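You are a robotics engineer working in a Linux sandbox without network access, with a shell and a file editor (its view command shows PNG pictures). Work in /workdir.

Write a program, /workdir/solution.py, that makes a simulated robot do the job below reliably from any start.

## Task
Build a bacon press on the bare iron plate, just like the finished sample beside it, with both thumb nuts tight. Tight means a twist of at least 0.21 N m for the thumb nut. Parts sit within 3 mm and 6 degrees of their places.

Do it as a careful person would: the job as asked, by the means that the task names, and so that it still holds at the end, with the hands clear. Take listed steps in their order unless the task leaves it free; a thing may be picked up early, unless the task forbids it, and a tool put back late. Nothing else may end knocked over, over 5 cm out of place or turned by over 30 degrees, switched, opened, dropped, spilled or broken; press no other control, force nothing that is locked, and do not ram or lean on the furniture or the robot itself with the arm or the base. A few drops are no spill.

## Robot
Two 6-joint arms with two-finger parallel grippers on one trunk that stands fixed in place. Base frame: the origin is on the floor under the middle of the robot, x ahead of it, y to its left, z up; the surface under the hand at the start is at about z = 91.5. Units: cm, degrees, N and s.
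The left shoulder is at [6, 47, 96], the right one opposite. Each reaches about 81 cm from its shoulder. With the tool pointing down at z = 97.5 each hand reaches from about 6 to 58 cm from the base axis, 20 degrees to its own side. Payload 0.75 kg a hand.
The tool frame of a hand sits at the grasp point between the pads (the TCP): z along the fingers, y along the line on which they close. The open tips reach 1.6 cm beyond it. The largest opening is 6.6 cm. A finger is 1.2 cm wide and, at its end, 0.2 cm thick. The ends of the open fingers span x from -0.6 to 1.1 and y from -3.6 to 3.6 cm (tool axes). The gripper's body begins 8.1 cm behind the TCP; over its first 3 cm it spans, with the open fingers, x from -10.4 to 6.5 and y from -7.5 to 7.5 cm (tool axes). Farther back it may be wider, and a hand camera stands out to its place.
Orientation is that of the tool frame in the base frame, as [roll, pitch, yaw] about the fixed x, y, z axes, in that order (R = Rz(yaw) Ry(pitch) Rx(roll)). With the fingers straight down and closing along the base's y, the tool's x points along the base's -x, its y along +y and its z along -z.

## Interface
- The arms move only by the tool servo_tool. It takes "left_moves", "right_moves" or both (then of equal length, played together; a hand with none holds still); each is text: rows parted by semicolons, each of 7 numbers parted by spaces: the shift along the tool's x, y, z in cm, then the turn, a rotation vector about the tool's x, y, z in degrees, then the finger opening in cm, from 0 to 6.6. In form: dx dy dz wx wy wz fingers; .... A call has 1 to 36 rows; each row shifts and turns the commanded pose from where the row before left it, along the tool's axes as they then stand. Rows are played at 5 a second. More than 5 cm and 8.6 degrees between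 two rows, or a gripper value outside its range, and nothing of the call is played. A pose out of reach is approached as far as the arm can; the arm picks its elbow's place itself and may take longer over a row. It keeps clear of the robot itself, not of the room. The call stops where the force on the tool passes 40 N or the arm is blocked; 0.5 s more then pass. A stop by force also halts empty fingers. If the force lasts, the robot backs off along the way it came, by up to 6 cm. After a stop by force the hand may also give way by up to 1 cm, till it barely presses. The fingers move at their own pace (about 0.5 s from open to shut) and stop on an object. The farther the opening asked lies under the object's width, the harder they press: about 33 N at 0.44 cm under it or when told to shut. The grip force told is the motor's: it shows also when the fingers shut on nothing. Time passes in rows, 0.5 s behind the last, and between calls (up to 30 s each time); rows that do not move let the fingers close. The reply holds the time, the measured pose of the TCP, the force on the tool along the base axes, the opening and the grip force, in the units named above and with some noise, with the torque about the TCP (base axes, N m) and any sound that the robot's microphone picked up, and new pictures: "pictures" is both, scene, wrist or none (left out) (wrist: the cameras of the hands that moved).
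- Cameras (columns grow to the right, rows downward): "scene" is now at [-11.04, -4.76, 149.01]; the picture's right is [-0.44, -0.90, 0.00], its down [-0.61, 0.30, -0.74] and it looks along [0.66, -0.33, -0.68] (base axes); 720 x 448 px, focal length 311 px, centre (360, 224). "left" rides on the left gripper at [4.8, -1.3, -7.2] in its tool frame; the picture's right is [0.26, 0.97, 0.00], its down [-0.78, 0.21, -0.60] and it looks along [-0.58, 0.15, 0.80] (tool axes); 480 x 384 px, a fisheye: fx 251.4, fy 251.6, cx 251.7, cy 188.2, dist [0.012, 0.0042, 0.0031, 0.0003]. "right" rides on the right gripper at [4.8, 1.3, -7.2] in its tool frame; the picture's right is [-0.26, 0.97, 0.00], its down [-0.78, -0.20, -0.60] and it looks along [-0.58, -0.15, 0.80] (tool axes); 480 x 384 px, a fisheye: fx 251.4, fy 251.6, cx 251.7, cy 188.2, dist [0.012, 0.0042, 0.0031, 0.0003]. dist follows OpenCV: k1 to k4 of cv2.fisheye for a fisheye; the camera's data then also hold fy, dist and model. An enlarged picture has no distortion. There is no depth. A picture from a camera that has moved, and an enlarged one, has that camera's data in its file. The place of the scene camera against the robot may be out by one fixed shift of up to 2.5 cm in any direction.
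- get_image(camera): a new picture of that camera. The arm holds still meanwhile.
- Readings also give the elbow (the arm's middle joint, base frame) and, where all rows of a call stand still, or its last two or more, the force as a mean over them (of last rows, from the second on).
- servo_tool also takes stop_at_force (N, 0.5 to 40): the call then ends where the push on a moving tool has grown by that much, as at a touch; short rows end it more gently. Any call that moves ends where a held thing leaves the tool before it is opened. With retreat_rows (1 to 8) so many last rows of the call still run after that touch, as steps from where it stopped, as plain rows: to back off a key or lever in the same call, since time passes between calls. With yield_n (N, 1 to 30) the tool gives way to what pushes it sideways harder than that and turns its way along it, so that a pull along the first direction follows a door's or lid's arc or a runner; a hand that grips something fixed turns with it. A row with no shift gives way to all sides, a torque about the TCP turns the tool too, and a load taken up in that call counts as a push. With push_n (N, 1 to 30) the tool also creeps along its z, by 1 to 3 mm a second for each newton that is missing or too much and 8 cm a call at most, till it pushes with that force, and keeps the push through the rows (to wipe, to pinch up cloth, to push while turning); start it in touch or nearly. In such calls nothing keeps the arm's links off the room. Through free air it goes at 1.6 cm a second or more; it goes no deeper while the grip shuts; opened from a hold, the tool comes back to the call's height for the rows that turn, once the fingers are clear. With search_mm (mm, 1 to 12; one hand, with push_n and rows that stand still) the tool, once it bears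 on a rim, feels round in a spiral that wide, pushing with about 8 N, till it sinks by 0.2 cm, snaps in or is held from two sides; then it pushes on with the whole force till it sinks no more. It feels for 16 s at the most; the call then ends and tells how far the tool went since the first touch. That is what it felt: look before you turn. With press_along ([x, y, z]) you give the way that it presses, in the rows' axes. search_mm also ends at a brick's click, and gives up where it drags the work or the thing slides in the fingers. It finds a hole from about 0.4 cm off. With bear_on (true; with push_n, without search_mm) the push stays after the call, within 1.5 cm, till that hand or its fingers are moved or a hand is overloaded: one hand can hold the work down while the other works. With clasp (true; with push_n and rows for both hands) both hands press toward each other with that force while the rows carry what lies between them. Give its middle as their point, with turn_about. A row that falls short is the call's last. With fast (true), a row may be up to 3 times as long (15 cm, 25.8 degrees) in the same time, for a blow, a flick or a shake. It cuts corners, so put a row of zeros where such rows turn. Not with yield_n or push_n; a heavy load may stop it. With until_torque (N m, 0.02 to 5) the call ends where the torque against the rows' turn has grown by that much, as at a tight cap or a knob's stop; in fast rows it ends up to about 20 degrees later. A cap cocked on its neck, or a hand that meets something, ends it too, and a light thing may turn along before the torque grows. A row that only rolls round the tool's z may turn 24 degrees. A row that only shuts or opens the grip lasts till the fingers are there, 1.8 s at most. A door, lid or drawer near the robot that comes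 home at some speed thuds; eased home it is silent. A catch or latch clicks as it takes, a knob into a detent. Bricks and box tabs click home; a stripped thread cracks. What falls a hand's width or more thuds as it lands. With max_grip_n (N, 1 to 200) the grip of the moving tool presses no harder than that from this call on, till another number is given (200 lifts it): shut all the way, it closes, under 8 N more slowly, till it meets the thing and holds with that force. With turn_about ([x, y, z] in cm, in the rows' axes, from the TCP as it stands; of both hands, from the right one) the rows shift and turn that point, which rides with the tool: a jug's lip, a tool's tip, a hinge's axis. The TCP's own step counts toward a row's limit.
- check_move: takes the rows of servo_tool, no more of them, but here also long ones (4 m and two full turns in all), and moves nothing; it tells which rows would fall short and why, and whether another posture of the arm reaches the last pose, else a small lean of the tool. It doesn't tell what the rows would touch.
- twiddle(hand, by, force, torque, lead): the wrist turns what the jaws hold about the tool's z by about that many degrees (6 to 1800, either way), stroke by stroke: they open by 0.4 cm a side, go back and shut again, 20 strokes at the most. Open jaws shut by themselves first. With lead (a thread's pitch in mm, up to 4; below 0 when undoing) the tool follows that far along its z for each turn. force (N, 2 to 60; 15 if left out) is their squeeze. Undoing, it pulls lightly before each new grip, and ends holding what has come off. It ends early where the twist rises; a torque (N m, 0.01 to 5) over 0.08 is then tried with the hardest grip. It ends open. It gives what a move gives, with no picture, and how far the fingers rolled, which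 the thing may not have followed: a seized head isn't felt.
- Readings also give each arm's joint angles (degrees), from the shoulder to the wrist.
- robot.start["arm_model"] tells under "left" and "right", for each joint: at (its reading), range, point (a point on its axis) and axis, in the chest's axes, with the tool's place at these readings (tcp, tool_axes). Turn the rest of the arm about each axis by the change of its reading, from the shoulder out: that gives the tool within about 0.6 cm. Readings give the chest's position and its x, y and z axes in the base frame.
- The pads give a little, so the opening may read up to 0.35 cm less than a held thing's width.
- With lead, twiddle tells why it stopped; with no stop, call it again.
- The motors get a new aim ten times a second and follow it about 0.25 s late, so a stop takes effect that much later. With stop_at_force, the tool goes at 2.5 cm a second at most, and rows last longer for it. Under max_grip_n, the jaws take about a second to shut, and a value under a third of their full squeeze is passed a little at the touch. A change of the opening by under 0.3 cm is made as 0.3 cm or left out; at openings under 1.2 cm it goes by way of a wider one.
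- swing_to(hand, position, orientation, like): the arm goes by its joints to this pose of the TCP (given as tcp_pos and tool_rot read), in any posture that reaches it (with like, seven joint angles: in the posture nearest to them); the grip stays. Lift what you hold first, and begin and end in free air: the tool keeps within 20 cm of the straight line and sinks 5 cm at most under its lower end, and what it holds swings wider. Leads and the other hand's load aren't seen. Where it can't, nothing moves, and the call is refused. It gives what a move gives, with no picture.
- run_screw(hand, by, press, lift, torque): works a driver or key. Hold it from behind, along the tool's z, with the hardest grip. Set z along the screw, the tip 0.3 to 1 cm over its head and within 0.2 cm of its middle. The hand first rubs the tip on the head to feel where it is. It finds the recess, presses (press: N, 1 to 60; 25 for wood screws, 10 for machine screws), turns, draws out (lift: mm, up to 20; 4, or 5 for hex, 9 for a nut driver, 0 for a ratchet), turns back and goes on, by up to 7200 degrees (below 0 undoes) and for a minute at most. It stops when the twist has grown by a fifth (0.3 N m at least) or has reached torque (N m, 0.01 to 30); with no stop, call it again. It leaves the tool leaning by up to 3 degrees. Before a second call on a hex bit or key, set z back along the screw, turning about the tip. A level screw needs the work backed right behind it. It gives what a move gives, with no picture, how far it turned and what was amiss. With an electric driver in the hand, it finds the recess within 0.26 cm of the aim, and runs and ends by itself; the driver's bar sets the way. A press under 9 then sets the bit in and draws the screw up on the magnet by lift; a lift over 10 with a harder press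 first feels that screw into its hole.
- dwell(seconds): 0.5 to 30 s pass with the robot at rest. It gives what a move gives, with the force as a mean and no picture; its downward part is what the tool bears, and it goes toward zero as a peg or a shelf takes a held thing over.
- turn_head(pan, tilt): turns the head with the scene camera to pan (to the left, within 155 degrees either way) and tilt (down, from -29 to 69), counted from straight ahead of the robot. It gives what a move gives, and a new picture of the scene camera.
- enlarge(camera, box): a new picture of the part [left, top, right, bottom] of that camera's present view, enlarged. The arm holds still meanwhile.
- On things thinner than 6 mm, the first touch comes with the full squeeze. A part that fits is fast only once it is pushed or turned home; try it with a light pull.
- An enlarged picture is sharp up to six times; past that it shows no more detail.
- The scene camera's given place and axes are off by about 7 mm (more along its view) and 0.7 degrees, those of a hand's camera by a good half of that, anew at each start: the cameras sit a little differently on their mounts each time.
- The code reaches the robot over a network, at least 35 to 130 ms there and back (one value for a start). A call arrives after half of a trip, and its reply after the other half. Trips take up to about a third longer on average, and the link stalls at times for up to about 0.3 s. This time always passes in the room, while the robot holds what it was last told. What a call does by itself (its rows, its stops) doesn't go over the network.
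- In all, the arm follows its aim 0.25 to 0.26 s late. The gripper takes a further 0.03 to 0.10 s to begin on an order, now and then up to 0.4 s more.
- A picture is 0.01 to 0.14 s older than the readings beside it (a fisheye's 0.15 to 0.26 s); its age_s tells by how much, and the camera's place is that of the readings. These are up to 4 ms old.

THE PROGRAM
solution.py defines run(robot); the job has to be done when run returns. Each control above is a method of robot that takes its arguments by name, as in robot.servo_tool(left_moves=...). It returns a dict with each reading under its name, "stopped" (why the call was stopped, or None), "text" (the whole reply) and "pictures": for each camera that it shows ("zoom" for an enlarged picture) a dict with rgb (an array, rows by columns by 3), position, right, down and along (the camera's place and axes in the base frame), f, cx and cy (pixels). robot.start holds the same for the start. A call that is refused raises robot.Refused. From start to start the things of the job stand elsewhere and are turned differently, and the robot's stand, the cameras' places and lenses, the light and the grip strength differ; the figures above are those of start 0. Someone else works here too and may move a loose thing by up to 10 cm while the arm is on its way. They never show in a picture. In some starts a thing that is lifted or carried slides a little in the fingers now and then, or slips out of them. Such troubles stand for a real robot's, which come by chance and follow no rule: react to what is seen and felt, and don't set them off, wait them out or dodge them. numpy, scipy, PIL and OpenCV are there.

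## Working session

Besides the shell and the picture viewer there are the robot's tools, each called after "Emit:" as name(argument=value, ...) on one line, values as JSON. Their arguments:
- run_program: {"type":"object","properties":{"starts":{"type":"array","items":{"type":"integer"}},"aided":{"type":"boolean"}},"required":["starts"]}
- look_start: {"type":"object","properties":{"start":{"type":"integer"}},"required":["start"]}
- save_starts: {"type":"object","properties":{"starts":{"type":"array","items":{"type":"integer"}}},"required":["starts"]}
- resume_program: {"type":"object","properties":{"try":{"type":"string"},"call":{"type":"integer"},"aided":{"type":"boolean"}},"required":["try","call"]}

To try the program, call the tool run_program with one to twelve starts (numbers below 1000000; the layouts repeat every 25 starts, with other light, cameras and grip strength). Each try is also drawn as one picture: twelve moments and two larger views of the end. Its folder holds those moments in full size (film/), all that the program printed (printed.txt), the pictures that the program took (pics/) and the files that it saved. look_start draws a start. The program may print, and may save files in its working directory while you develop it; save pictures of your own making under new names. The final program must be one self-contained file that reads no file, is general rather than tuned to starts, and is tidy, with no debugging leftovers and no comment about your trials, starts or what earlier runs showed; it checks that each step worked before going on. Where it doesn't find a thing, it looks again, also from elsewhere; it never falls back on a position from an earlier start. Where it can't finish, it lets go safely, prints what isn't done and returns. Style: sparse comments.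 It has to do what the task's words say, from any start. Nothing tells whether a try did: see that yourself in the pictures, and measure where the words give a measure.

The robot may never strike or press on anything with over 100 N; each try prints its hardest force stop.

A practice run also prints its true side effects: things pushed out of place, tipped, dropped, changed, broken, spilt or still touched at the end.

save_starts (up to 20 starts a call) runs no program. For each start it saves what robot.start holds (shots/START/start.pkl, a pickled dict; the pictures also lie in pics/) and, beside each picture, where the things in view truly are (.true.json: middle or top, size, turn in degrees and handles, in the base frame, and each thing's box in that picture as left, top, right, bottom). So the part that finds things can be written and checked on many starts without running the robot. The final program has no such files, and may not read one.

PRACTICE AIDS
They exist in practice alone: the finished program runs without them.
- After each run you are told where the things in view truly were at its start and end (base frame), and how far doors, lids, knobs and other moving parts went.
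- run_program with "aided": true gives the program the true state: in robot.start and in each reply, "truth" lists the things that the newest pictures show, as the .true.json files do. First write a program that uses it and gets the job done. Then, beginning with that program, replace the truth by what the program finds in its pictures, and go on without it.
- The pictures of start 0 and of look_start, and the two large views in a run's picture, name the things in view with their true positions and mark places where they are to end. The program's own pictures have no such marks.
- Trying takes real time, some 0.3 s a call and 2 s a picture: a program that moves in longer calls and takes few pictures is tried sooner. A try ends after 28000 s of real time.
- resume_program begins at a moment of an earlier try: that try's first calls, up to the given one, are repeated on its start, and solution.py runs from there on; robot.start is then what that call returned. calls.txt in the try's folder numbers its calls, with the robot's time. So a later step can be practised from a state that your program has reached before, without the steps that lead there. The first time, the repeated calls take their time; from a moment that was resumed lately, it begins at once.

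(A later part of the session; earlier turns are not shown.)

```bash
cd /workdir && cat src/f_watch.py src/g_plan.py
```

```text
# ---------------------------------------------------------------- keeping track of things

# The stack as on the sample, from below: part, place along the plate, height of its underside.
STEPS = [('weight', 0, 1.2), ('spacer', -STUD_X, 2.4), ('spacer', STUD_X, 2.4), ('shield', 0, 5.1),
         ('ferrule', -STUD_X, 6.1), ('ferrule', STUD_X, 6.1), ('grip', 0, 7.7),
         ('nut', -STUD_X, 9.7), ('nut', STUD_X, 9.7)]


def doubt(T, across, along, turn):
    """The covariance that remains for a pose T in a camera, however well its edges fit."""
    ray = T[:3, :3].T @ T[:3, 3] / np.linalg.norm(T[:3, 3])
    floor = np.diag([across ** 2] * 3 + [(turn * DEG) ** 2] * 3)
    floor[:3, :3] += along ** 2 * np.outer(ray, ray)
    return floor


class Watcher:
    """Knows where things are, from the head camera and the hand cameras."""

    def __init__(self, robot):
        self.robot, self.belief = robot, Belief()
        self.arms = self.right, self.left = [Arm(robot, side, self.belief) for side in ('right', 'left')]
        self.things = [Thing(self.belief, kind) for kind in ['plate', 'sample'] + [row[0] for row in STEPS]]
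        self.plate, self.sample = self.things[:2]
        self.mounted, self.fixed = [], [self.plate]
        self.tips = {x: Thing(self.belief, 'tip') for x in (-STUD_X, STUD_X)}
        for x, tip in self.tips.items():
            tip.put(pose((x, 0, STUD_TOP - tip.shape.height)), np.zeros(6), self.plate)
        picture = robot.turn_head(pan=-10, tilt=45)['pictures']['scene']
        self.head, self.told_head, self.overview = View(picture), camera_pose(picture), None
        self.belief.reset('scene', self.told_head, [1.6] * 3 + [0.7 * DEG] * 3)

    def standing(self, *apart):
        return [thing for thing in self.things if thing.known and thing.carrier not in self.arms and thing not in apart]

    def loose(self):
        return self.standing(self.plate, self.sample, *self.mounted)

    def stack_height(self):
        return max([SLAB] + [row[2] + SHAPES[row[0]].height for row in STEPS[:len(self.mounted)]])

    def survey(self):
        """Looks over the whole work area with the head camera."""
        X = apply(inv(self.told_head), lattice((*WORK_LOW + 2, TABLE), (*WORK_HIGH - 2, TABLE + 2), 200))
        low, high = (X[:, :2] / X[:, 2:]).min(0), (X[:, :2] / X[:, 2:]).max(0)
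        half, tiles = 0.4 * self.head.size / self.head.size[0], []
        for middle in lattice((low + half) / half, (high - half) / half, 1.85) * half:
            U = np.clip(self.head.centre + self.head.f * middle, self.head.f * half, self.head.size - self.head.f * half)
            box = [int(v) for v in np.r_[U - self.head.f * half, U + self.head.f * half]]
            tiles.append(self.robot.enlarge(camera='scene', box=box)['pictures']['zoom'])
        self.overview = Overview(stitched(tiles, 900, low, high), lambda values=None: (values or self.belief.value)['scene'])
        self.search(self.overview, [thing for thing in self.things if thing.carrier is None])

    def scan(self, arm, thing):
        """Searches a hand camera's whole view for a thing."""
        tile, eye = arm.picture((90, 50, 410, 306)), arm.camera()[:3, 3]
        corners = View(tile).rays([(0, 0), tile['rgb'].shape[1::-1]])[:, :2]
        view = Overview(stitched([tile], 15 * (eye[2] - TABLE), *corners), arm.camera)
        view.unclaimed &= ~view.cover(self.finger_solids(arm), 5)
        for other in self.standing():
            view.claim(other.shape, other.locate())
        self.search(view, [thing])

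    def search(self, view, things):
        """Finds things again where they were, or else anywhere in the view."""
        shapes, missing = {**SHAPES, 'plate': plate(self.stack_height())}, list(things)

        def accept(thing, found):
            thing.kind = found.kind
            thing.put(found.place, on_top(10, 30))
            self.belief.update(lambda values: inv(view.camera(values)) @ thing.locate(values), found,
                               doubt(found.T, 0.15, 1.0, 1.0))
            view.claim(shapes[thing.kind], thing.locate())
            missing.remove(thing)

        for thing in sorted((t for t in things if t.known), key=lambda t: t.xy[0]):
            found = view.fit(thing.kind, shapes[thing.kind], thing.locate(), on_top(0.4, 2))
            if found.merit > 0.38:
                accept(thing, found)
        for thing in [t for t in missing if not t.shape.small]:
            found = max((view.find_long(kind, shapes[kind]) for kind in thing.kinds), key=lambda fit: fit.merit)
            if thing.known and found.place[:3, 0] @ thing.locate()[:3, 0] < 0:
                found = view.fit(found.kind, shapes[found.kind], found.place @ HALF_TURN, on_top(0.4, 2))
            if found.merit > 0.38:
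                accept(thing, found)
        for _ in range(2):
            kinds = sorted({kind for thing in missing if thing.shape.small for kind in thing.kinds})
            for found in view.find_small(kinds) if kinds else []:
                alike = [thing for thing in missing if found.kind in thing.kinds]
                if alike:
                    accept(min(alike, key=lambda t: np.linalg.norm(t.xy - found.place[:2, 3]) if t.known else 0), found)

    def lose(self, thing):
        thing.known, thing.doubtful, thing.carrier = False, True, None
        self.mounted = [part for part in self.mounted if part is not thing]

    def finger_solids(self, arm):
        return [apply(inv(self.belief.value[arm.mount]), finger_solid(sign, arm.width)) for sign in (-1, 1)]

    def screen(self, arm, view, thing, margin=0.0143):
        """A test for which points of a thing the hand or other things hide from the hand camera."""
        camera, others = arm.camera(), self.standing(thing, thing.carrier)
        solids = self.finger_solids(arm)
        if arm.held not in (None, thing):
            solids.append(apply(inv(camera) @ arm.held.locate(), arm.held.shape.blocks[0].solid))
        mask = view.cover(solids, int(view.f * margin))

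        def hidden(X, pixels):
            shares = np.maximum(1 - np.arange(0.5, 14, 0.5) / np.linalg.norm(X, axis=1, keepdims=True), 0)
            rays = apply(camera, X[:, None] * shares[..., None])
            return np.any([mask[pixels]] + [other.distance(rays).min(1) < 0.1 for other in others], axis=0)
        return hidden

    def expect(self, arm, thing):
        def model(values):
            return inv(arm.camera(values)) @ thing.locate(values)
        T, J = self.belief.predict(model)
        return model, T, 1.5 ** 2 * J @ self.belief.P @ J.T

    def sight(self, arm, view, thing, least=0.4):
        """Fits a thing in a hand camera's view, and takes that in if the fit is good."""
        model, T, cov = self.expect(arm, thing)
        distance = np.linalg.norm(T[:3, 3])
        floor = doubt(T, 0.003 * distance, 0.04 * distance / min(thing.shape.length, 6), 2.0 if thing.shape.small else 0.3)
        found = Sighting(view, thing.shape, T, cov + floor, self.screen(arm, view, thing))
        good = found.score > (least - 0.07 * (thing.kind != thing.name) if found.seen > 0.17 else 0.8)
        if good:
            self.belief.update(model, found, floor)
        return good

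    def picture_of(self, arm, thing):
        """The hand camera's view, enlarged round the thing if that is small."""
        if not thing.shape.small:
            return View(arm.picture())
        _, T, cov = self.expect(arm, thing)
        U = arm.lens.pixels(apply(T, thing.shape.blocks[0].solid))
        margin = 8 + 2.5 * arm.lens.f * np.sqrt(np.trace(cov[:3, :3])) / np.linalg.norm(T[:3, 3])
        half = np.clip(np.ptp(U, axis=0).max() / 2 + margin, 90 if thing.name == 'nut' else 50, 130)
        middle = np.clip(U.mean(0), half, arm.lens.size - half)
        return View(arm.picture(np.r_[middle - half, middle + half]))

    def look(self, arm, thing):
        """Takes a picture of a thing and tells whether it is where it should be."""
        return self.sight(arm, self.picture_of(arm, thing), thing)

    def identify(self, arm, part):
        """Sees which way up a part lies, and tells whether it is there at all."""
        view, camera, fits = self.picture_of(arm, part), arm.camera(), []
        hidden = self.screen(arm, view, part)
        for kind in part.kinds:
            for yaw in bearings(kind) if part.shape.small else [yaw_of(part.locate())]:
                T = inv(camera) @ flat(part.xy, yaw)
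                cov = np.diag(on_top(0.8, 0 if SHAPES[kind].round else 12) ** 2) + doubt(T, 0.1, 0.3, 1.0)
                fits.append((kind, Sighting(view, SHAPES[kind], T, cov, hidden)))
        part.kind, found = max(fits, key=lambda fit: fit[1].score * min(1.0, fit[1].seen / 0.5))
        W = camera @ found.T
        part.put(flat(W[:2, 3], yaw_of(W)), on_top(0.5, 4))
        return self.sight(arm, view, part)

    def in_sight(self, arm, thing):
        T = inv(arm.camera()) @ thing.locate()
        return contour(arm.lens, thing.shape, T, self.screen(arm, arm.lens, thing))[3] > 0.6

    def viewpoints(self, arm, T, studs):
        """Poses beside T from which the hand camera would tell most about the tips of the studs, the best first."""
        q, views = arm.q, []
        for shift in lattice((-3, -9, 0), (6, 9, 0), 3):
            P = shifted(T, about_z(heading(T[:3, 0])) @ shift)
            if arm.reaches(P, 10, arm.laden) or not shift.any():
                arm.q = arm.joints_for(P)
                hidden = self.screen(arm, arm.lens, self.plate, 0.03)
                U, N, J, seen = contour(arm.lens, self.plate.shape, inv(arm.camera()) @ self.plate.locate(), hidden)
                A = np.einsum('ni,nij->nj', N, J)
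                views.append((0.005 * np.linalg.norm(shift) + 3 * max(0, 0.21 - seen), P, 240 * A.T @ A / max(len(U), 60)))
        arm.q = q
        tips = np.vstack([np.c_[np.eye(3), -np.cross(np.eye(3), [x, 0, STUD_TOP])][:2] for x in studs])
        known = np.diag(np.array([0.5, 0.5, 0.3, 0.5 * DEG, 0.5 * DEG, 1 * DEG]) ** -2)
        while views:
            best = np.argmin([cost + np.sqrt(np.trace(tips @ np.linalg.inv(known + H) @ tips.T)) for cost, _, H in views])
            _, P, H = views.pop(best)
            known = known + H
            yield P

    def look_around(self, arm):
        """Learns the arm's errors from all that its camera shows. Returns how many things that was."""
        view, eye = View(arm.picture()), arm.camera()[:3, 3]
        near = [thing for thing in self.standing() if np.linalg.norm(thing.xy - eye[:2]) < 42]
        count = 0
        for thing in sorted(near, key=lambda t: (t.shape.small, np.linalg.norm(t.xy - eye[:2]))):
            middle = arm.lens.pixels(apply(inv(arm.camera()), thing.locate()[:3, 3]))
            usable = thing.kind != 'sample' and not thing.doubtful and (count or not thing.shape.small)
            if usable and view.inside(middle, 35):
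                count += self.sight(arm, view, thing, 0.5)
        return count

    def look_at_fingers(self, arm):
        def model(values):
            return inv(values[arm.mount])
        T, J = self.belief.predict(model)
        found = Sighting(View(arm.picture()), finger_edges(arm.width), T, 1.5 ** 2 * J @ self.belief.P @ J.T)
        if found.score > 0.55:
            self.belief.update(model, found, doubt(T, 0.05, 0.12, 0.6))
        return found.score > 0.55


# ---------------------------------------------------------------- planning

# Height of the finger tips over a part's underside, and how far up the pads its middle lies.
HOLDS = {'weight': (0.25, 0.45), 'shield': (0.2, 0.4), 'grip': (0.45, 0.6), 'spacer': (1.2, 0.8),
         'ferrule': (0.4, 0.6), 'nut': (0.5, 0.5), 'plate': (1.2, 0.8),
         'lying spacer': (0.25, 0.5), 'lying ferrule': (0.3, 0.5), 'lying nut': (0.5, 0.55),
         'upturned nut': (0.2, 0.4), 'lying grip': (1.2, 0.6)}
# Turning a toppled part over: what it becomes, the hand's lean as it takes it, and its lean and tilt as it lets go.
RIGHTING = {'lying spacer': ('spacer', 50, -36, 0), 'lying ferrule': ('ferrule', 42, -28, 0),
            'lying nut': ('nut', 45, -30, 0), 'upturned nut': ('lying nut', 50, -38, 0), 'lying grip': ('grip', 0, 0, 44)}
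LEANS = np.array([0, 15, -15, 30, 45]) * DEG
TILTS = {'weight': [5], 'shield': [6], 'grip': [15, 27]}
CARRY, HOVER, CRUISE = 2.4, STUD_TOP + 1.3, 17.0
STATION = 33.0, 47.5  # distances from the shoulder at which a stud can be worked on from straight above

Grasp = namedtuple('Grasp', 'cost arm yaw lean tilt')


def cheapest(options):
    return min((option for option in options if option), key=lambda option: option[0], default=None)


def holding(kind, W, yaw, lean, tilt=0.0):
    """The tool's pose when it holds a part that stands at W."""
    tip, depth = HOLDS[kind]
    R, pad = facing(yaw, lean, tilt), 0.1 if kind == 'nut' and not lean else 0.35
    rise = tip + depth * np.cos(lean) + 0.55 * abs(np.sin(lean)) + 0.45 * SHAPES[kind].width * abs(np.sin(tilt))
    return pose(W[:3, 3] + UP * rise - R @ [pad, 0, FINGER_TIP - depth], R)


def backed(T, kind):
    return T @ pose((0, 0, -9 if kind == 'plate' else -SHAPES[kind].height - 2.2))


def opening_for(kind):
    return 4.0 if kind == 'plate' else min(6.6, SHAPES[kind].width + 1.6)


def line(A, B, count):
    return [A @ step(between(A, B) * t) for t in np.linspace(0, 1, count)]


class Planner(Watcher):
    """Chooses grasps, free places and the plate's way, by reach and by clearance."""

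    def room(self, poses, opening, load=None, apart=()):
        """The least gap between things and the hand, or a load given as points in the tool frame."""
        fingers = [finger(s, opening, z) for s in (-1, 1) for z in np.linspace(FINGER_TIP, -6, 8)]
        cloud = np.vstack([GRIPPER_BODY] + fingers + ([] if load is None else [load]))
        X = np.array([apply(T, cloud) for T in poses])
        bulk = np.broadcast_to(0.6 * (np.arange(len(cloud)) < len(GRIPPER_BODY)), X.shape[:2])
        low = X[..., 2] < TABLE + 15
        gaps = [thing.distance(X[low]) - bulk[low] for thing in self.standing(*apart)]
        return min(np.min(gaps, initial=3.0), X[bulk > 0][:, 2].min() - TABLE - 0.6)

    def descent(self, arm, T, laden=False):
        return [arm.locate(q=q) for q in arm.pace(arm.joints_for(arm.raised(T, CRUISE, laden)), arm.joints_for(T), 2.0)]

    def low_way(self, arm, goal):
        """Joint positions that carry the held part to the goal just clear of things, so that it cannot fall far."""
        load = apply(self.belief.value[arm.held], np.vstack([arm.held.shape.foot, arm.held.shape.blocks[0].solid]))
        poses = [arm.locate(q=q) for q in [arm.q] + arm.pace(arm.q, arm.joints_for(goal), 2.0)]
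        lows = [shifted(T, (TABLE + CARRY - apply(T, load)[:, 2].min()) * UP) for T in poses]
        levels = np.array([next((level for level in np.arange(T[2, 3] - TABLE, CRUISE)
                                 if self.room([arm.raised(T, level)], arm.width, load) > 1.7), CRUISE) for T in lows])
        apart = np.abs(np.subtract.outer(*[np.arange(len(poses))] * 2))
        ends = [T[2, 3] - TABLE - 3.5 * apart[i] for i, T in ((0, poses[0]), (-1, goal))]
        levels = np.max([*ends, *(levels[:, None] - 3.5 * np.maximum(apart - 1, 0))], axis=0)
        return [arm.joints_for(arm.raised(T, level)) for T, level in zip(lows, levels)]

    def high_way(self, arm, goal, stride):
        start, end = (arm.joints_for(arm.raised(T, CRUISE)) for T in (arm.locate(), goal))
        return [start] + [arm.joints_for(arm.raised(arm.locate(q=q), CRUISE)) for q in arm.pace(start, end, stride)]

    def haul(self, arm, weight, W, T):
        """(clearance, pose) for sliding the weight between T and a place where the arm is strong enough to bear it."""
        inward, ways = arm.joints_for(T)[0] + np.pi, []
        lengthwise = wrap(yaw_of(W) - inward, np.pi)
        for turn in np.clip(lengthwise, -1, 1) * np.array([0, 0.5, 1]):
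            ends = (shifted(T, np.r_[d * unit(inward + turn), 0]) for d in np.arange(0, 20, 0.25))
            end = next((end for end in ends if arm.leverage(end) < LEVERAGE), None)
            if end is not None and arm.reaches(end):
                load = apply(inv(T) @ W, weight.shape.foot)
                ways.append((self.room(line(T, end, 6) + self.descent(arm, end, True), weight.shape.width, load, [weight]), end))
        return max(ways, key=lambda way: min(way[0], 1.5), default=(-1.0, T))

    def room_to_hold(self, arm, thing, W, yaw, lean, tilt):
        """The clearance for holding a thing at W and coming or going with it; negative if that cannot be done."""
        T = holding(thing.kind, W, yaw, lean, tilt)
        back = backed(T, thing.kind)
        if not (arm.reaches(T, 5, thing.kind == 'weight') and arm.reaches(back, 5)):
            return -1.0
        apart = () if thing is self.plate else (thing,)
        gap = self.room(line(T, back, 5) + self.descent(arm, back), opening_for(thing.kind), apart=apart)
        if gap < 0 or not apart:
            return gap
        if thing.kind == 'weight':
            return min(gap, self.haul(arm, thing, W, T)[0])
        load = apply(inv(T) @ flat(W[:2, 3], yaw), thing.shape.foot)
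        return min(gap, self.room(self.descent(arm, T), thing.shape.width, load, apart))

    def room_to_right(self, arm, part, W, yaw, lean, tilt):
        """The end that points away from the hand is turned down; of a nut, that has to be the collar."""
        wrong = part.kind == 'lying nut' and np.cos(yaw - yaw_of(W)) < 0
        return -1.0 if wrong else self.room_to_hold(arm, part, W, yaw, lean, tilt)

    def grasp(self, arm, thing, W, lean, tilt=0.0, clearance=None):
        """The grasp at this lean with much clearance and little roll, or None."""
        outward, options = arm.outward(W[:2, 3]), []
        turns = np.arange(-150, 151, 15) * DEG
        if not thing.shape.round and thing is not self.plate:
            turns = wrap(yaw_of(W) - outward + np.array([0, np.pi]))
        for turn in sorted(turns, key=abs):
            angles = outward + turn, lean, -tilt if turn > 0 else tilt
            gap = (clearance or self.room_to_hold)(arm, thing, W, *angles)
            if gap > 0.25:
                cost = 2 * max(0, 1.5 - gap) + 0.3 * abs(turn) + 5 * abs(lean) + 3 * bool(tilt) + 6 * abs(tilt)
                if thing.kind == 'weight':
                    cost += 0.15 * max(0, arm.leverage(holding('weight', W, *angles)) - LEVERAGE)
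                options.append(Grasp(cost, arm, *angles))
            if gap > 1.5:
                break
        return cheapest(options)

    def righting_grasp(self, arm, part, W):
        return self.grasp(arm, part, W, RIGHTING[part.kind][1] * DEG, clearance=self.room_to_right)

    def on_stud(self, x, height):
        return self.plate.locate() @ pose((x, 0, height))

    def room_to_mount(self, arm, part, W, yaw, lean, tilt):
        heights = np.linspace(max(W[2, 3], TABLE + 3.4), TABLE + HOVER, 5)
        poses = [holding(part.kind, flat(W[:2, 3], z=z), yaw, lean, tilt) for z in heights]
        reached = all(arm.reaches(T, 1, part.kind == 'weight') for T in poses)
        return self.room(poses, opening_for(part.kind), apart=[part] + self.mounted) if reached else -1.0

    def plan_mount(self, part, x, seat):
        """(cost, part, grasp, grasp on the stud) if the right arm can take the part and mount it in one go."""
        plans = []
        for lean in LEANS[:1 if part.kind == 'nut' else 3]:
            take = self.grasp(self.right, part, part.locate(), lean)
            leave = take and self.grasp(self.right, part, self.on_stud(x, seat), lean, clearance=self.room_to_mount)
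            plans.append(leave and (take.cost + leave.cost, part, take, leave))
        return cheapest(plans)

    def spots(self, part, lane):
        """Free places on the table as (cost, pose); the cheap ones are in easy reach of the right arm."""
        grid, spots = lattice(WORK_LOW, WORK_HIGH - [9, 0], 2.0), []
        far = self.right.radius(grid)
        away = np.linalg.norm(grid - part.xy, axis=1)
        cost = 0.5 * np.maximum(far - 49, 0) + np.maximum(36 - far, 0) + 0.08 * away
        cost += 0.2 * np.clip(grid[:, 1] + 32, 0, 20)
        origins = np.c_[grid, np.full(len(grid), TABLE)][:, None]
        for yaw in [0] if part.shape.round else np.arange(0, 180, 22.5) * DEG:
            X = origins + part.shape.foot @ about_z(yaw).T
            gaps = [thing.distance(X) - 1.5 * (thing.shape.width > 9) for thing in self.standing(part)]
            gaps += [self.plate.shape.blocks[0].distance(apply(inv(P), X)) - 2 for P in lane]
            gap = np.min(gaps, axis=(0, 2))
            free = (gap > 1.8) & (away > 3) & self.overview.on_table(X - [2, 0, 0]).all(1)
            free &= self.overview.at(self.overview.bare, X).mean(1) > 0.8
            spots += [(cost[i] + 1.5 * max(0, 4.5 - gap[i]), flat(grid[i], yaw)) for i in np.nonzero(free)[0]]
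        return sorted(spots, key=lambda spot: spot[0])

    def later_cost(self, part, W):
        """What it will cost the right arm to fetch the part from W."""
        if part.kind in RIGHTING:
            grasps = [self.righting_grasp(self.right, part, T) for T in (W, W @ HALF_TURN)]
            return max(grasp.cost if grasp else 20.0 for grasp in grasps)
        for k, lean in enumerate(LEANS):
            grasp = self.grasp(self.right, part, W, lean)
            if grasp:
                return grasp.cost + 3 * (k > (0 if part.kind == 'nut' else 2))
        return 20.0

    def plan_spot(self, arm, part, spots, lean, tilt=0.0):
        """(cost, pose, grasp) of the best of the spots at which the arm can leave the part, or None."""
        best, tries = None, 200 if part.kind in RIGHTING else 25
        for cost, W in spots:
            if best and (cost + 5 * abs(lean) + 1 > best[0] or tries < 0):
                break
            leave = arm.radius(W[:2, 3]) < 58 + 22 * abs(lean) and self.grasp(arm, part, W, lean, tilt)
            if leave:
                best, tries = cheapest([best, (cost + leave.cost + self.later_cost(part, W), W, leave)]), tries - 1
        return best

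    def takes(self, part):
        """The ways in which either hand can take a part from where it is."""
        for arm in self.arms:
            for lean in LEANS:
                grasps = (self.grasp(arm, part, part.locate(), lean, tilt * DEG) for tilt in [0] + TILTS.get(part.kind, []))
                yield from islice(filter(None, grasps), 1)

    def shut_in(self, P):
        """The loose parts that no hand could take with the plate at P."""
        values = self.belief.value
        present, values[self.plate] = values[self.plate], P
        parts = [part for part in self.loose() if not any(self.takes(part))]
        values[self.plate] = present
        return parts

    def plan_relay(self, part, lane):
        """(cost, grasp, spot, grasp there) for moving a part to a better place, or None."""
        spots, plans = self.spots(part, lane), []
        for take in self.takes(part):
            best = cheapest(plans)
            if spots and not (best and best[0] < take.cost + spots[0][0] + 5 * abs(take.lean) + 1):
                leave = self.plan_spot(take.arm, part, spots, take.lean)
                plans.append(leave and (take.cost + leave[0], take, *leave[1:]))
        return cheapest(plans)

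    def plan_righting(self, part, lane):
        """The same for turning a toppled part over on the way."""
        takes = [take for arm in self.arms for take in [self.righting_grasp(arm, part, part.locate())] if take]
        toppled_kind, (part.kind, _, lean, tilt) = part.kind, RIGHTING[part.kind]
        spots = self.spots(part, lane)
        leaves = [self.plan_spot(take.arm, part, spots, lean * DEG, tilt * DEG) for take in takes]
        part.kind = toppled_kind
        return cheapest(leave and (take.cost + leave[0], take, *leave[1:]) for take, leave in zip(takes, leaves))

    def off_station(self, P):
        """By how much the studs of the plate at P lie outside the station; negative inside."""
        far = self.right.radius(apply(P, [[-STUD_X, 0, 0], [STUD_X, 0, 0]]))
        return max(STATION[0] - far.min(), far.max() - STATION[1])

    def sweep(self, x, shift):
        """Poses that the plate may take when it is pulled by a stud, keeping its bearing or trailing behind."""
        P, stud, poses = self.plate.locate(), self.on_stud(x, 0)[:3, 3], []
        slant = wrap(heading(P[:3, 3] - stud) - heading(-shift))
        for t in np.linspace(0, 1, int(np.linalg.norm(shift) / 3) + 2)[1:]:
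            turn = 2 * np.arctan(np.tan(slant / 2) * np.exp(-t * np.linalg.norm(shift) / 12)) - slant
            poses += [pose(stud + t * shift, about_z(a)) @ pose(-stud) @ P for a in (0, turn)]
        return poses

    def lanes(self, studs):
        """Ways to pull the plate into the station, as (stud, shift, swept poses, parts in the way), the best first."""
        others, slab, lanes = self.standing(self.plate, *self.mounted), self.plate.shape.blocks[0], []
        feet = np.vstack([apply(thing.locate(), thing.shape.foot) for thing in others])
        owners = np.repeat(np.arange(len(others)), [len(thing.shape.foot) for thing in others])
        grid = lattice(WORK_LOW, WORK_HIGH, 1.5)
        for goal in grid[np.abs(self.right.radius(grid) - np.mean(STATION)) < 6]:
            for x in studs:
                shift = np.r_[goal - self.on_stud(x, 0)[:2, 3], 0]
                poses = self.sweep(x, shift)
                rim = np.array([apply(P, self.plate.shape.foot) - [1.5, 0, 0] for P in poses[-2:]])
                off = max(0, *(self.off_station(P) + 1 for P in poses[-2:]))
                if off > 4 or np.linalg.norm(shift) < 1.5 or not self.overview.on_table(rim).all():
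                    continue
                gaps = np.array([slab.distance(apply(inv(P), feet)) for P in poses])
                before = slab.distance(apply(inv(self.plate.locate()), feet))
                close = (gaps.min(0) < np.minimum(2.0, before - 0.3)) | (gaps[-2:].min(0) < np.minimum(3.0, before - 0.3))
                blocking = [others[i] for i in np.unique(owners[close])]
                if all(thing.kind != 'sample' for thing in blocking):
                    cost = np.linalg.norm(shift) + 7 * len(blocking) + 20 * off + 0.5 * max(0, poses[-1][1, 3] + 24)
                    lanes.append((cost, x, shift, poses, blocking))
        return [lane[1:] for lane in sorted(lanes, key=lambda lane: lane[0])]

    def plan_pull(self, W, grasps, shift):
        """(cost, grasp, shift) for as much of the shift as one hold on the stud at W allows, or None."""
        shifts, plans = np.linspace(0, min(1, 18 / np.linalg.norm(shift)), 6)[1:, None] * shift, []
        for grasp in grasps:
            T = holding('plate', W, grasp.yaw, grasp.lean)
            done = np.cumprod([grasp.arm.reaches(P, 3) and grasp.arm.reaches(backed(P, 'plate'))
                               and self.room([P], 4.0, apart=[self.plate] + self.mounted) > 0.8
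                               for P in (shifted(T, d) for d in shifts)]).sum()
            plans.append(done > 1 and (grasp.cost + 2 * (grasp.arm is self.left) - 2 * done, grasp, shifts[done - 1]))
        return cheapest(plans)
```

```bash
cd /workdir && cat src/h_build.py src/i_build.py
```

```text
# ---------------------------------------------------------------- handling

IN_HAND = np.array([0.08, 0.08, 0.1, 1 * DEG, 1 * DEG, 1 * DEG])
SLIPPED = np.array([0.05, 0.05, 0.2, 2 * DEG, 2 * DEG, 0.5 * DEG])
SWUNG = np.array([0.05, 0.05, 0.1, 2 * DEG, 4.5 * DEG, 0.5 * DEG])


class Handler(Planner):
    """Moves the arms about, and takes, leaves and pulls things."""

    @staticmethod
    def level(part):
        """The height of a part's underside over the table, at its higher hole."""
        return apply(part.locate(), np.outer([-1, 1], [STUD_X * (not part.shape.round), 0, 0]))[:, 2].max() - TABLE

    def travel(self, arm, goal):
        """Goes up, across and down, slowly at both ends."""
        stride = 2.5 if arm.held else 4.0
        low = arm.held and not arm.laden and all(thing.known for thing in self.things)
        way = self.low_way(arm, goal) if low else self.high_way(arm, goal, stride)
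        path = [arm.q] + arm.pace(arm.q, way[0], stride) + way[1:] + arm.pace(way[-1], arm.joints_for(goal), stride)
        if len(path) > 1:
            first, last = ([a + (b - a) * share for share in (0.4, 0.12)] for a, b in (path[:2], path[:-3:-1]))
            arm.follow(first[::-1] + path[1:-1] + last + path[-1:], quick=True)

    def go_home(self, but=None):
        for arm in self.arms:
            if arm is not but and np.linalg.norm((arm.locate() - arm.home)[:3, 3]) > 7:
                self.travel(arm, arm.home)

    def overlook(self, arm, xy, turn=0, lean=0):
        """Points the hand camera at a spot from high up, from a side that is turned so far against the shoulder's."""
        yaw, back = arm.outward(xy) + turn * DEG, np.clip(arm.radius(xy) - 20, 2, 13)
        T = arm.raised(pose((*xy - back * unit(yaw), TABLE), facing(yaw, lean * DEG)), CRUISE)
        self.travel(arm, pose(T[:3, 3], facing(heading(xy - T[:2, 3]), lean * DEG)))

    def calibrate(self, arm):
        """Measures the hand camera against the fingers, and the joints against the things on the table."""
        marks = [thing for thing in self.standing(self.sample, self.plate) if not thing.shape.small] or [self.plate]
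        if not marks[0].known:
            raise Setback('the head camera shows too little')
        nearest, seen, arm.opening = min(marks, key=lambda thing: arm.radius(thing.xy)), 0, 3.0
        second = self.plate if self.plate.known else nearest
        for thing, turn, lean in ((nearest, 0, 0), (second, 0, 15), (nearest, 65, 0), (nearest, -65, 0)):
            self.overlook(arm, thing.xy, turn, lean)
            arm.calibrated = arm.calibrated or self.look_at_fingers(arm)
            seen += bool(self.look_around(arm))
        arm.calibrated = arm.calibrated and seen > 1
        if not arm.calibrated:
            raise Setback('the %s hand camera shows too little' % arm.side)

    def ready(self, arm):
        """Whether a plan for the arm can go ahead; a first use is spent on calibration."""
        return arm.calibrated or self.calibrate(arm)

    def visit(self, xy, turn=0):
        """Brings the nearer hand's camera to bear on a spot. Returns that arm."""
        arm = min(self.arms, key=lambda arm: arm.radius(xy) + 15 * (arm is self.left))
        self.go_home(but=arm)
        self.ready(arm)
        arm.opening = 6.6
        self.overlook(arm, xy, turn)
        self.look_around(arm)
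        return arm

    def examine(self, part):
        """Has a close look at a part that may have toppled."""
        if not any(self.identify(self.visit(part.xy, turn), part) for turn in (0, 60, -60)):
            self.lose(part)
            raise Setback('the %s cannot be made out' % part.name)
        part.doubtful = False

    def scout(self, thing):
        """Looks for a missing thing with the hand cameras: behind the tall things first, then all over the table."""
        views = [(tall.xy, turn) for tall in (self.plate, self.sample) if tall.known for turn in (-75, 75)]
        for xy, turn in views + [(xy, 0) for xy in lattice(WORK_LOW + 12, WORK_HIGH - 14, 27)]:
            self.scan(self.visit(xy, turn), thing)
            if thing.known:
                break

    def look_twice(self, arm, thing):
        """Looks at a thing, once more with wider doubt if need be."""
        if self.look(arm, thing):
            return True
        self.belief.loosen(thing, on_top(0.5, 3))
        self.belief.loosen(arm.offsets, np.full(6, 0.3 * DEG))
        return self.look(arm, thing)

    def require(self, arm, thing):
        """Gives a thing up as moved if it is not seen where it was."""
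        if not self.look_twice(arm, thing):
            if thing not in self.fixed:
                self.lose(thing)
            raise Setback('the %s is not where it was' % thing.name)

    def close_on(self, thing, place, grasp):
        """Brings the fingers round a thing, whose grasped spot is place(), and shuts them."""
        _, arm, yaw, lean, tilt = grasp

        def aim():
            along = yaw + wrap(yaw_of(place()) - yaw, np.pi)
            return holding(thing.kind, place(), yaw if thing.shape.round or thing is self.plate else along, lean, tilt)

        arm.opening = opening_for(thing.kind)
        self.travel(arm, backed(aim(), thing.kind))
        for _ in range(3):
            self.require(arm, thing)
            off = between(arm.locate(), backed(aim(), thing.kind))
            if np.linalg.norm(off[:2]) < 0.6 and np.linalg.norm(off[3:]) < 3 * DEG:
                break
            arm.slide(backed(aim(), thing.kind))
        arm.slide(aim() @ pose((0, 0, -0.9)))
        self.look(arm, thing)
        slack = 0.5 if thing is self.plate else 0.2
        if arm.settle(aim(), (0, 0, 1), 0.7 * slack, slack) > slack + 0.45:
            raise Setback('the fingers do not get down to the %s' % thing.name)
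        self.shut(arm, thing)

    def shut(self, arm, thing):
        arm.grip(0.0)
        if abs(arm.width + 0.1 - (0.6 if thing is self.plate else thing.shape.width)) > 0.4:
            raise Setback('the fingers missed the %s' % thing.name)

    def take(self, part, grasp):
        part.doubtful = True
        self.close_on(part, part.locate, grasp)
        arm, T, W = grasp.arm, grasp.arm.locate(), part.locate()
        held = inv(T) @ flat(part.xy, heading(np.cross(T[:3, 1], UP)), W[2, 3]) @ pose(R=rot([grasp.tilt, 0, 0]))
        held[1, 3] = 0
        if (T @ held)[:3, 0] @ W[:3, 0] < 0:
            held = held @ HALF_TURN
        if part.kind == 'weight' and arm.leverage(T) > LEVERAGE:
            arm.slide(self.haul(arm, part, W, T)[1], 0.5, learn=False)
        part.put(held, IN_HAND * (4 if grasp.tilt else 1), arm)
        arm.held, arm.origin = part, (W, grasp)
        self.load_changed(arm, part)
        arm.lift(3.0 if arm.laden else CARRY, 1.0)
        self.check_held(arm, exactly=False)
        part.doubtful = False

    def load_changed(self, arm, part):
        if part.kind == 'weight':
            self.belief.loosen(arm.offsets, np.array([0, 0.4, 0.4, 0.2, 0.4, 0]) * DEG)

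    def see_held(self, arm, pushed=False):
        """Measures how the part now sits between the fingers. Returns whether it could."""
        for sigma in (SWUNG if pushed and not arm.held.shape.round else SLIPPED, 4 * SLIPPED):
            self.belief.loosen(arm.held, sigma)
            if arm.holds and self.look(arm, arm.held):
                return True
        return False

    def check_held(self, arm, pushed=False, exactly=True):
        if not self.see_held(arm, pushed) and (exactly or not arm.holds):
            raise Setback('the %s has slipped' % arm.held.name)

    def setting(self, part, W, yaw):
        """The tool's pose that puts the held part at W, with the hand turned near yaw."""
        tool = inv(self.belief.value[part])
        turn = wrap(yaw - heading(-(W @ tool)[:3, 0]))
        return W @ pose(R=about_z(turn if part.shape.round else np.pi * np.round(turn / np.pi))) @ tool

    def let_go(self, arm, T, sigma, carrier=None, shove=np.zeros(3)):
        part, arm.held = arm.held, None
        part.put(T, sigma, carrier)
        if shove.any():
            arm.slide(shifted(arm.locate(), shove), 0.5, learn=False)
        arm.grip(opening_for(part.kind))
        self.load_changed(arm, part)

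    def put_down(self, W, grasp, righting=False):
        """Leaves the held part on the table: the same way up as it was, or else turned over."""
        arm, part = grasp.arm, grasp.arm.held
        T = holding(part.kind, W, grasp.yaw, grasp.lean)
        shove = (T - self.haul(arm, part, W, T)[1])[:3, 3] if arm.laden else np.zeros(3)

        def aim(gap):
            R = facing(grasp.yaw, grasp.lean, grasp.tilt) if righting else self.setting(part, W, grasp.yaw)[:3, :3]
            X = apply(pose(R=R) @ self.belief.value[part], np.vstack(part.shape.solids + part.shape.lines))
            return pose(np.r_[W[:2, 3] - (X.min(0) + X.max(0))[:2] / 2, TABLE + gap - X[:, 2].min()] - shove, R)

        self.travel(arm, arm.raised(aim(0), 5.0))
        self.check_held(arm, exactly=False)
        arm.slide(aim(0.5), 1.0)
        arm.slide(aim(-0.15), 0.3, learn=False)
        self.let_go(arm, flat(W[:2, 3], grasp.yaw if righting else yaw_of(part.locate())), on_top(0.4, 3), shove=shove)
        arm.slide(backed(arm.locate(), part.kind))
        if righting:
            part.kind, part.doubtful = RIGHTING[part.kind][0], True
        else:
            self.require(arm, part)

    def relay(self, part, lane=()):
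        """Moves a part to a better place, turning it over if it has toppled. Returns whether there was a way."""
        righting = part.kind in RIGHTING and self.plan_righting(part, lane)
        plan = righting or self.plan_relay(part, lane)
        if plan and self.ready(plan[1].arm):
            self.take(part, plan[1])
            self.put_down(*plan[2:], bool(righting))
        return bool(plan)

    def set_aside(self, arm):
        plan = self.plan_spot(arm, arm.held, self.spots(arm.held, ()), arm.origin[1].lean)
        self.put_down(*plan[1:] if plan else arm.origin)

    def pull(self, x, grasp, shift):
        self.close_on(self.plate, lambda: self.on_stud(x, self.stack_height()), grasp)
        arm, T = grasp.arm, grasp.arm.locate()
        arm.slide(shifted(T, shift), 0.8, learn=False)
        self.plate.put(shifted(self.plate.locate(), (arm.locate() - T)[:3, 3] * [1, 1, 0]), on_top(1, 15))
        arm.grip(opening_for('plate'))
        arm.slide(backed(arm.locate(), 'plate'))

    def fetch_plate(self):
        """One step toward having the plate where the right hand can work on it: clear its way, or pull it."""
        studs = {x: self.on_stud(x, self.stack_height()) for x in (-STUD_X, STUD_X)}
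        grasps = {x: [grasp for arm in self.arms for lean in LEANS for grasp in [self.grasp(arm, self.plate, W, lean)] if grasp]
                  for x, W in studs.items()}
        stuck = set()
        for x, shift, lane, blocking in self.lanes([x for x in studs if grasps[x]]):
            for part in [] if stuck.issuperset(blocking) else sorted(blocking, key=lambda part: self.right.radius(part.xy)):
                if part not in stuck and self.relay(part, lane):
                    return
                stuck.add(part)
            plan = not blocking and self.plan_pull(studs[x], grasps[x], shift)
            if plan:
                relaid = any(self.relay(part, lane) for part in self.shut_in(lane[-1]))
                return relaid or self.ready(plan[1].arm) and self.pull(x, *plan[1:])
        raise Setback('there is no way to bring the plate within reach')

    def recover(self):
        """Frees the hands after a setback, keeping hold of what they still carry."""
        for arm in self.arms:
            if arm.held and not arm.holds:
                self.lose(arm.held)
                arm.held = None
            if arm.laden and arm.leverage(arm.locate()) > LEVERAGE + 5:
                sink = np.eye(6)[1] * self.level(arm.held) / arm.radius(arm.held.xy)
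                arm.follow(arm.pace(arm.q, arm.q + sink, 0.5) or [arm.q], learn=False)
                self.let_go(arm, flat(arm.held.xy, yaw_of(arm.held.locate())), on_top(0.4, 3))
            if not arm.held and not arm.opening:
                arm.grip(min(6.6, arm.width + 1.6))
            if arm.locate()[2, 3] < TABLE + HOVER + 2:
                arm.lift(TABLE + HOVER + 3 - arm.locate()[2, 3])


# ---------------------------------------------------------------- building

AMPLE, FIRM = 0.36, 0.26  # N m, as felt: a twist that is plenty, and one that is enough if the fingers then slip


class Builder(Handler):
    """Stacks the parts on the studs and tightens the nuts."""

    def __init__(self, robot):
        super().__init__(robot)
        self.sought, self.relaid, self.setbacks, self.troubled = [], [], 0, False
        self.idle_twists = [0.04]
        self.due = [-2, -1, -2, -1]  # tightening one nut can ease the other, so each gets a second turn

    def take_aim(self, part, x, yaw, move):
        """Measures the held part, the plate and the tips of the studs from the side, and ends above them."""
        arm, studs, views = self.right, [x] if part.shape.round else [-STUD_X, STUD_X], 0
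        for i, T in enumerate(islice(self.viewpoints(arm, self.setting(part, self.on_stud(x, HOVER), yaw), studs), 4)):
            (arm.slide if i else move)(T)
            if not i:
                self.check_held(arm)
            if (self.look if views else self.look_twice)(arm, self.plate):
                views += 1
                for tip in (self.tips[stud] for stud in studs):
                    if self.in_sight(arm, tip):
                        self.look(arm, tip)
            if views == len(studs):
                break
        if not views:
            raise Setback('the plate is not where it was')
        arm.slide(self.setting(part, self.on_stud(x, HOVER), yaw))
        self.look(arm, self.plate)

    def hop(self, part, W, yaw, level, count, nudge):
        """Tries to get the held part down past a level where its holes may catch. Later tries are set off from W."""
        arm, radius = self.right, (nudge + 0.007 * count) * bool(count)
        W = flat(W[:2, 3] + radius * unit(2.4 * count), yaw_of(W) + 0.6 * DEG * np.sin(4 * count))

        def aim(height):
            return self.setting(part, shifted(W, (level + height) * UP), yaw)

        arm.slide(aim(0.8), 0.5)
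        arm.settle(aim(0.4), self.belief.value[part][:3, 3], 0.05)
        arm.slide(aim(-0.3), 0.25, learn=False)
        arm.slide(shifted(arm.locate(), (aim(-0.95) - arm.locate())[2, 3] * UP), 0.25, learn=False, press=True)
        self.check_held(arm, pushed=True)
        return self.level(part) < level - 0.4

    def thread(self, part, x, yaw):
        """Brings the held part's holes over the tips of the studs."""
        arm, tips = self.right, STUD_TOP - 0.7 * (part.kind == 'shield')
        self.take_aim(part, x, yaw, partial(self.travel, arm))
        for count in range(13):
            if count % 4 == 1:
                arm.lift(HOVER - self.level(part))
                self.take_aim(part, x, yaw, arm.slide)
            if self.hop(part, self.on_stud(x, 0), yaw, tips, count, 0.11):
                return
        raise Setback('the %s does not go on the stud' % part.name)

    def lower(self, part, seat, yaw):
        """Lets the held part down its studs in stages, easing it past any place where it catches."""
        arm, counts = self.right, iter(range(1, 21))
        for _ in range(16):
            W, goal = flat(part.xy, yaw_of(part.locate())), self.level(part) - 1.3
            last = goal < seat + 0.1
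            arm.slide(self.setting(part, shifted(W, (seat - 0.25 if last else goal) * UP), yaw), 0.5, learn=False, press=last)
            # A bar that catches at one end swings in the fingers, so that the hand shows only half of it.
            felt = seat + (part.locate()[2, 3] - TABLE - seat) * (2 if last and not part.shape.round else 1)
            if last or felt > goal + 0.5:
                self.see_held(arm, pushed=True)
            level = max(felt, self.level(part))
            if not arm.holds or last and level < seat + 0.7:
                return
            if level > goal + 0.5 and not any(self.hop(part, W, yaw, level, count, 0.05) for count in counts):
                break
        raise Setback('the %s sticks on the stud' % part.name)

    def mount(self, part, x, seat, grasp):
        self.thread(part, x, grasp.yaw)
        if part.kind == 'nut':
            self.right.held = None
            part.put(pose((x, 0, seat)), IN_HAND * [1, 1, 3, 1, 1, 1], self.plate)
            self.mounted.append(part)
            return self.run_down(part, seat)
        self.lower(part, seat, grasp.yaw)
        self.let_go(self.right, pose((x, 0, seat)), IN_HAND, self.plate)
        if not self.seated(part, seat + 0.7):
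            self.take(part, grasp)
            raise Setback('the %s does not lie on its seat' % part.name)
        self.mounted.append(part)

    def seated(self, part, level):
        """Draws the open hand back from a part on the studs, and sees that the part is no higher than the level."""
        arm = self.right
        arm.lift(3.0)
        self.belief.loosen(part, [0, 0, 0.25, 0, 0, 0])
        seen = self.look(arm, part)
        arm.lift(max(0.5, TABLE + HOVER + 1.6 - arm.locate()[2, 3]))
        if not seen or self.level(part) > level - 0.2:
            self.belief.loosen(part, [0, 0, 0.5, 0, 0, 0])
            self.look(arm, self.plate)
            self.look(arm, part)
        return self.level(part) < level

    def run_down(self, nut, seat):
        """Turns the nut that the fingers hold, stroke by stroke, until it bears on the grip."""
        arm, (start, end) = self.right, self.right.limits[5]
        height = TABLE + seat + 0.6 + FINGER_TIP
        for stroke in range(14):
            stopped = arm.roll(end, 16 * DEG, until_torque=0.12)
            if not stopped:
                self.idle_twists.append(arm.twist)
            if stopped or not stroke:
                arm.relax()
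            arm.grip(opening_for('nut'))
            if stopped:
                self.belief.loosen(self.plate, on_top(0.2, 1.5))
                if not self.seated(nut, seat + 0.4):
                    raise Setback('the nut binds above its seat')
                return self.fixed.append(nut)
            arm.roll(start, 23 * DEG)
            if abs(height - arm.locate()[2, 3]) > 0.15:
                arm.settle(shifted(arm.locate(), (height - arm.locate()[2, 3]) * UP), (0, 0, 1), 0.15, 0.15)
            self.shut(arm, nut)
        raise Setback('the nut does not go down')

    def close_on_nut(self, nut, offset=0.0):
        yaw = self.right.outward(nut.xy)
        self.belief.loosen(nut, [0, 0, 0.1 if nut in self.fixed else 0.3, 0, 0, 0])
        self.close_on(nut, lambda: shifted(nut.locate(), np.r_[offset * unit(yaw), 0]), Grasp(0, self.right, yaw, 0.0, 0.0))

    def wrench(self):
        """Turns the held nut on in small steps while the pads stay on it. Returns the twists that were felt."""
        arm, origin, twists = self.right, self.right.locate(), [0.0]
        while len(twists) < 15 and twists[-1] < AMPLE:
            arm.roll(arm.order[5] + 4 * DEG, 4 * DEG)
            if not arm.width > 2.4:
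                break
            twists.append(arm.twist - np.median(self.idle_twists))
            if np.linalg.norm((arm.locate() - origin)[:3, 3]) > 0.35:
                break
        arm.relax()
        return np.array(twists)

    def tighten(self, nut):
        """Grips a nut in the middle of the pads and turns it, again and again, until it resists firmly."""
        for _ in range(5):
            self.close_on_nut(nut, 0.2)
            twists = self.wrench()
            self.right.grip(opening_for('nut'))
            self.right.lift(4.0)
            self.belief.loosen(self.plate, on_top(0.2, 1.5))
            peaks = np.maximum.accumulate(twists)
            if peaks[-1] >= AMPLE or np.any((peaks >= FIRM) & (twists < peaks - 0.08)):
                return self.due.pop()
            if peaks[-1] < 0.08 and len(twists) > 6:
                return self.fixed.remove(nut)
        raise Setback('the nut does not get tight')

    def find_on_stud(self, part):
        """Sees whether a lost part sits on the stud that it was meant for."""
        name, x, seat = STEPS[len(self.mounted)]
        for turn in (-50, 50) if part.name == name and self.plate.known else ():
            arm = self.visit(self.on_stud(x, 0)[:2, 3] + 5 * unit(self.right.outward(self.plate.xy)), turn)
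            part.kind = name
            part.put(pose((x, 0, seat)), IN_HAND * [1, 1, 3, 1, 1, 1], self.plate)
            if self.sight(arm, self.picture_of(arm, part), part, 0.5):
                part.doubtful = False
                return self.mounted.append(part)
            self.lose(part)

    def seek(self, thing):
        if self.sought.count(thing) > 2:
            raise Hopeless('the %s is nowhere to be seen' % thing.name)
        self.sought.append(thing)
        if thing.doubtful:
            self.find_on_stud(thing)
        if not thing.known:
            self.scout(thing)

    def add_part(self):
        """Mounts the next part, or first brings it, or something that hems it in, to a better place."""
        name, x, seat = STEPS[len(self.mounted)]
        loose = self.loose()
        parts = [part for part in loose if part.name == name]
        if not parts:
            return self.seek(next(thing for thing in self.things if thing.name == name and not thing.known))
        plan = cheapest(self.plan_mount(part, x, seat) for part in parts if part.kind == name)
        if plan:
            _, part, take, leave = plan
            self.take(part, take)
            return self.mount(part, x, seat, leave)
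        gaps = {other: min(other.distance(apply(part.locate(), part.shape.foot)).min() for part in parts) for other in loose}
        for part in sorted(loose, key=lambda part: gaps[part] + 6 * max(0, self.relaid.count(part) - 2 * (part in parts))):
            if gaps[part] < 12 and self.relay(part):
                return self.relaid.append(part)
        raise Setback('no %s can be reached' % name)

    def advance(self):
        """Does the next thing that is due."""
        for arm in self.arms:
            if arm.held:
                return self.set_aside(arm)
        if not self.right.calibrated:
            return self.calibrate(self.right)
        for thing in self.things:
            if not thing.known and (thing is self.plate or thing not in self.sought):
                return self.seek(thing)
            if thing.known and thing.doubtful:
                return self.examine(thing)
        for nut, (name, _, seat) in zip(self.mounted, STEPS):
            if name == 'nut' and nut not in self.fixed:
                self.close_on_nut(nut)
                return self.run_down(nut, seat)
        if len(self.mounted) == len(STEPS):
            self.due.append(self.due.pop(0))
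            return self.tighten(self.mounted[self.due[-1]])
        return self.add_part() if self.off_station(self.plate.locate()) < 0 else self.fetch_plate()

    def empty_hands(self):
        for arm in self.arms:
            if arm.held:
                self.set_aside(arm)

    def attempt(self, *actions):
        """Does the actions in turn, and tells whether that went without a setback."""
        try:
            for action in (self.recover,) * self.troubled + actions:
                action()
            self.troubled = False
        except (Setback, self.robot.Refused) as setback:
            print('Setback: %s.' % setback)
            self.setbacks, self.troubled = self.setbacks + 1, True
        return not self.troubled

    def work(self):
        for _ in range(120):
            if not self.due:
                return
            if self.setbacks > 24:
                break
            self.attempt(self.go_home, self.survey, self.advance)
        raise Hopeless('too much has gone wrong')

    def finish(self):
        any(self.attempt(self.empty_hands, self.go_home) for _ in range(4))
        undone = ['mounting a ' + name for name, _, _ in STEPS[len(self.mounted):]] + ['tightening the nuts']
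        print('Not done: %s.' % ', '.join(undone) if self.due else 'The press is built and both nuts are tight.')


def run(robot):
    builder = Builder(robot)
    try:
        builder.work()
    except Hopeless as reason:
        print('Giving up: %s.' % reason)
    finally:
        builder.finish()
```

```bash
cd /workdir && cat t25.py; grep -n "PRINT" runs/029_start16/dev.txt | head -40; python3 t25.py runs/029_start16 2>&1 | tail -20
```

```text
# drops: where the hand was, and where the part went
from harness import *
for d in sys.argv[1:]:
    L=load(d); last={}
    for i,(n,name,k,r) in enumerate(L):
        if r.get('stopped') and 'left the tool' in r['stopped']:
            s='right' if 'right_moves' in k else 'left'; p0=np.array([x[3][s+'_tcp_pos'] for x in L[:i] if s+'_tcp_pos' in x[3]][-1]); p=np.array(r[s+'_tcp_pos'])
            before=[x[3]['truth'] for x in L[:i] if x[3].get('truth')][-1]
            t=min(before,key=lambda t:np.linalg.norm(np.array(t['centre'])-p0)); 
            others=[np.array(u['centre']) for u in before if u['name']==t['name'] and u is not t]
            tr=[]; c=None
            for x in L[i:i+14]:
                cs=[u for u in x[3].get('truth',[]) if u['name']==t['name'] and all(np.linalg.norm(np.array(u['centre'])-o)>0.3 for o in others)]
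                if cs and (c is None or np.linalg.norm(np.array(cs[0]['centre'])-c)>0.5): c=np.array(cs[0]['centre']); tr.append('%.1fs %s/%d'%(x[3].get('clock',r['clock'])-r['clock'],(c-[0,0,TABLE]).round(0).astype(int),cs[0]['tilt']))
            print(d[5:],n,s[0],t['name'].split()[-1],r['stopped'][11:17],'/',len(k[s+'_moves'].split(';')),(p0-[0,0,TABLE]).round(0).astype(int),'->',(p-[0,0,TABLE]).round(0).astype(int),'::',*tr[:3],r.get('heard',''))
234: 206 327.1 PRINT Setback: the right arm stopped (stopped in row 5 (right hand): the held thing left the tool; the commanded pose is now the measured one).
276: 242 370.6 PRINT Setback: the right arm stopped (stopped in row 6 (right hand): the held thing left the tool; the commanded pose is now the measured one).
783: 665 886.5 PRINT Setback: the right arm stopped (stopped in row 8 (right hand): the held thing left the tool; the commanded pose is now the measured one).
1904:1608 2062.4 PRINT Setback: the right arm stopped (stopped in row 4 (right hand): the held thing left the tool; the commanded pose is now the measured one).
2345:1985 2526.9 PRINT Setback: the right arm stopped (stopped in row 4 (right hand): the held thing left the tool; the commanded pose is now the measured one).
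2909:2477 3118.8 PRINT Giving up: too much has gone wrong
2911:2478 3122.3 PRINT Not done: mounting a weight, mounting a spacer, mounting a spacer, mounting a shield, mounting a ferrule, mounting a ferrule, mounting a grip, mounting a nut, mounting a nut, tightening the nuts.
029_start16 206 r weight row 5  / 5 [ 54 -39   2] -> [ 54 -39   6] :: 0.0s [ 54 -40   1]/0 
029_start16 242 r weight row 6  / 6 [ 48 -34  14] -> [ 43 -30  15] :: 0.0s [ 50 -33   1]/171 
029_start16 665 r grip row 8  / 8 [ 44 -53   4] -> [ 44 -50   4] :: 0.0s [ 43 -48   1]/0 
029_start16 1608 r grip row 4  / 4 [ 42 -53   2] -> [ 42 -54   4] :: 0.0s [ 42 -54   1]/0 
029_start16 1985 r grip row 4  / 4 [ 44 -53   2] -> [ 45 -54   4] :: 0.0s [ 44 -53   1]/0 
```

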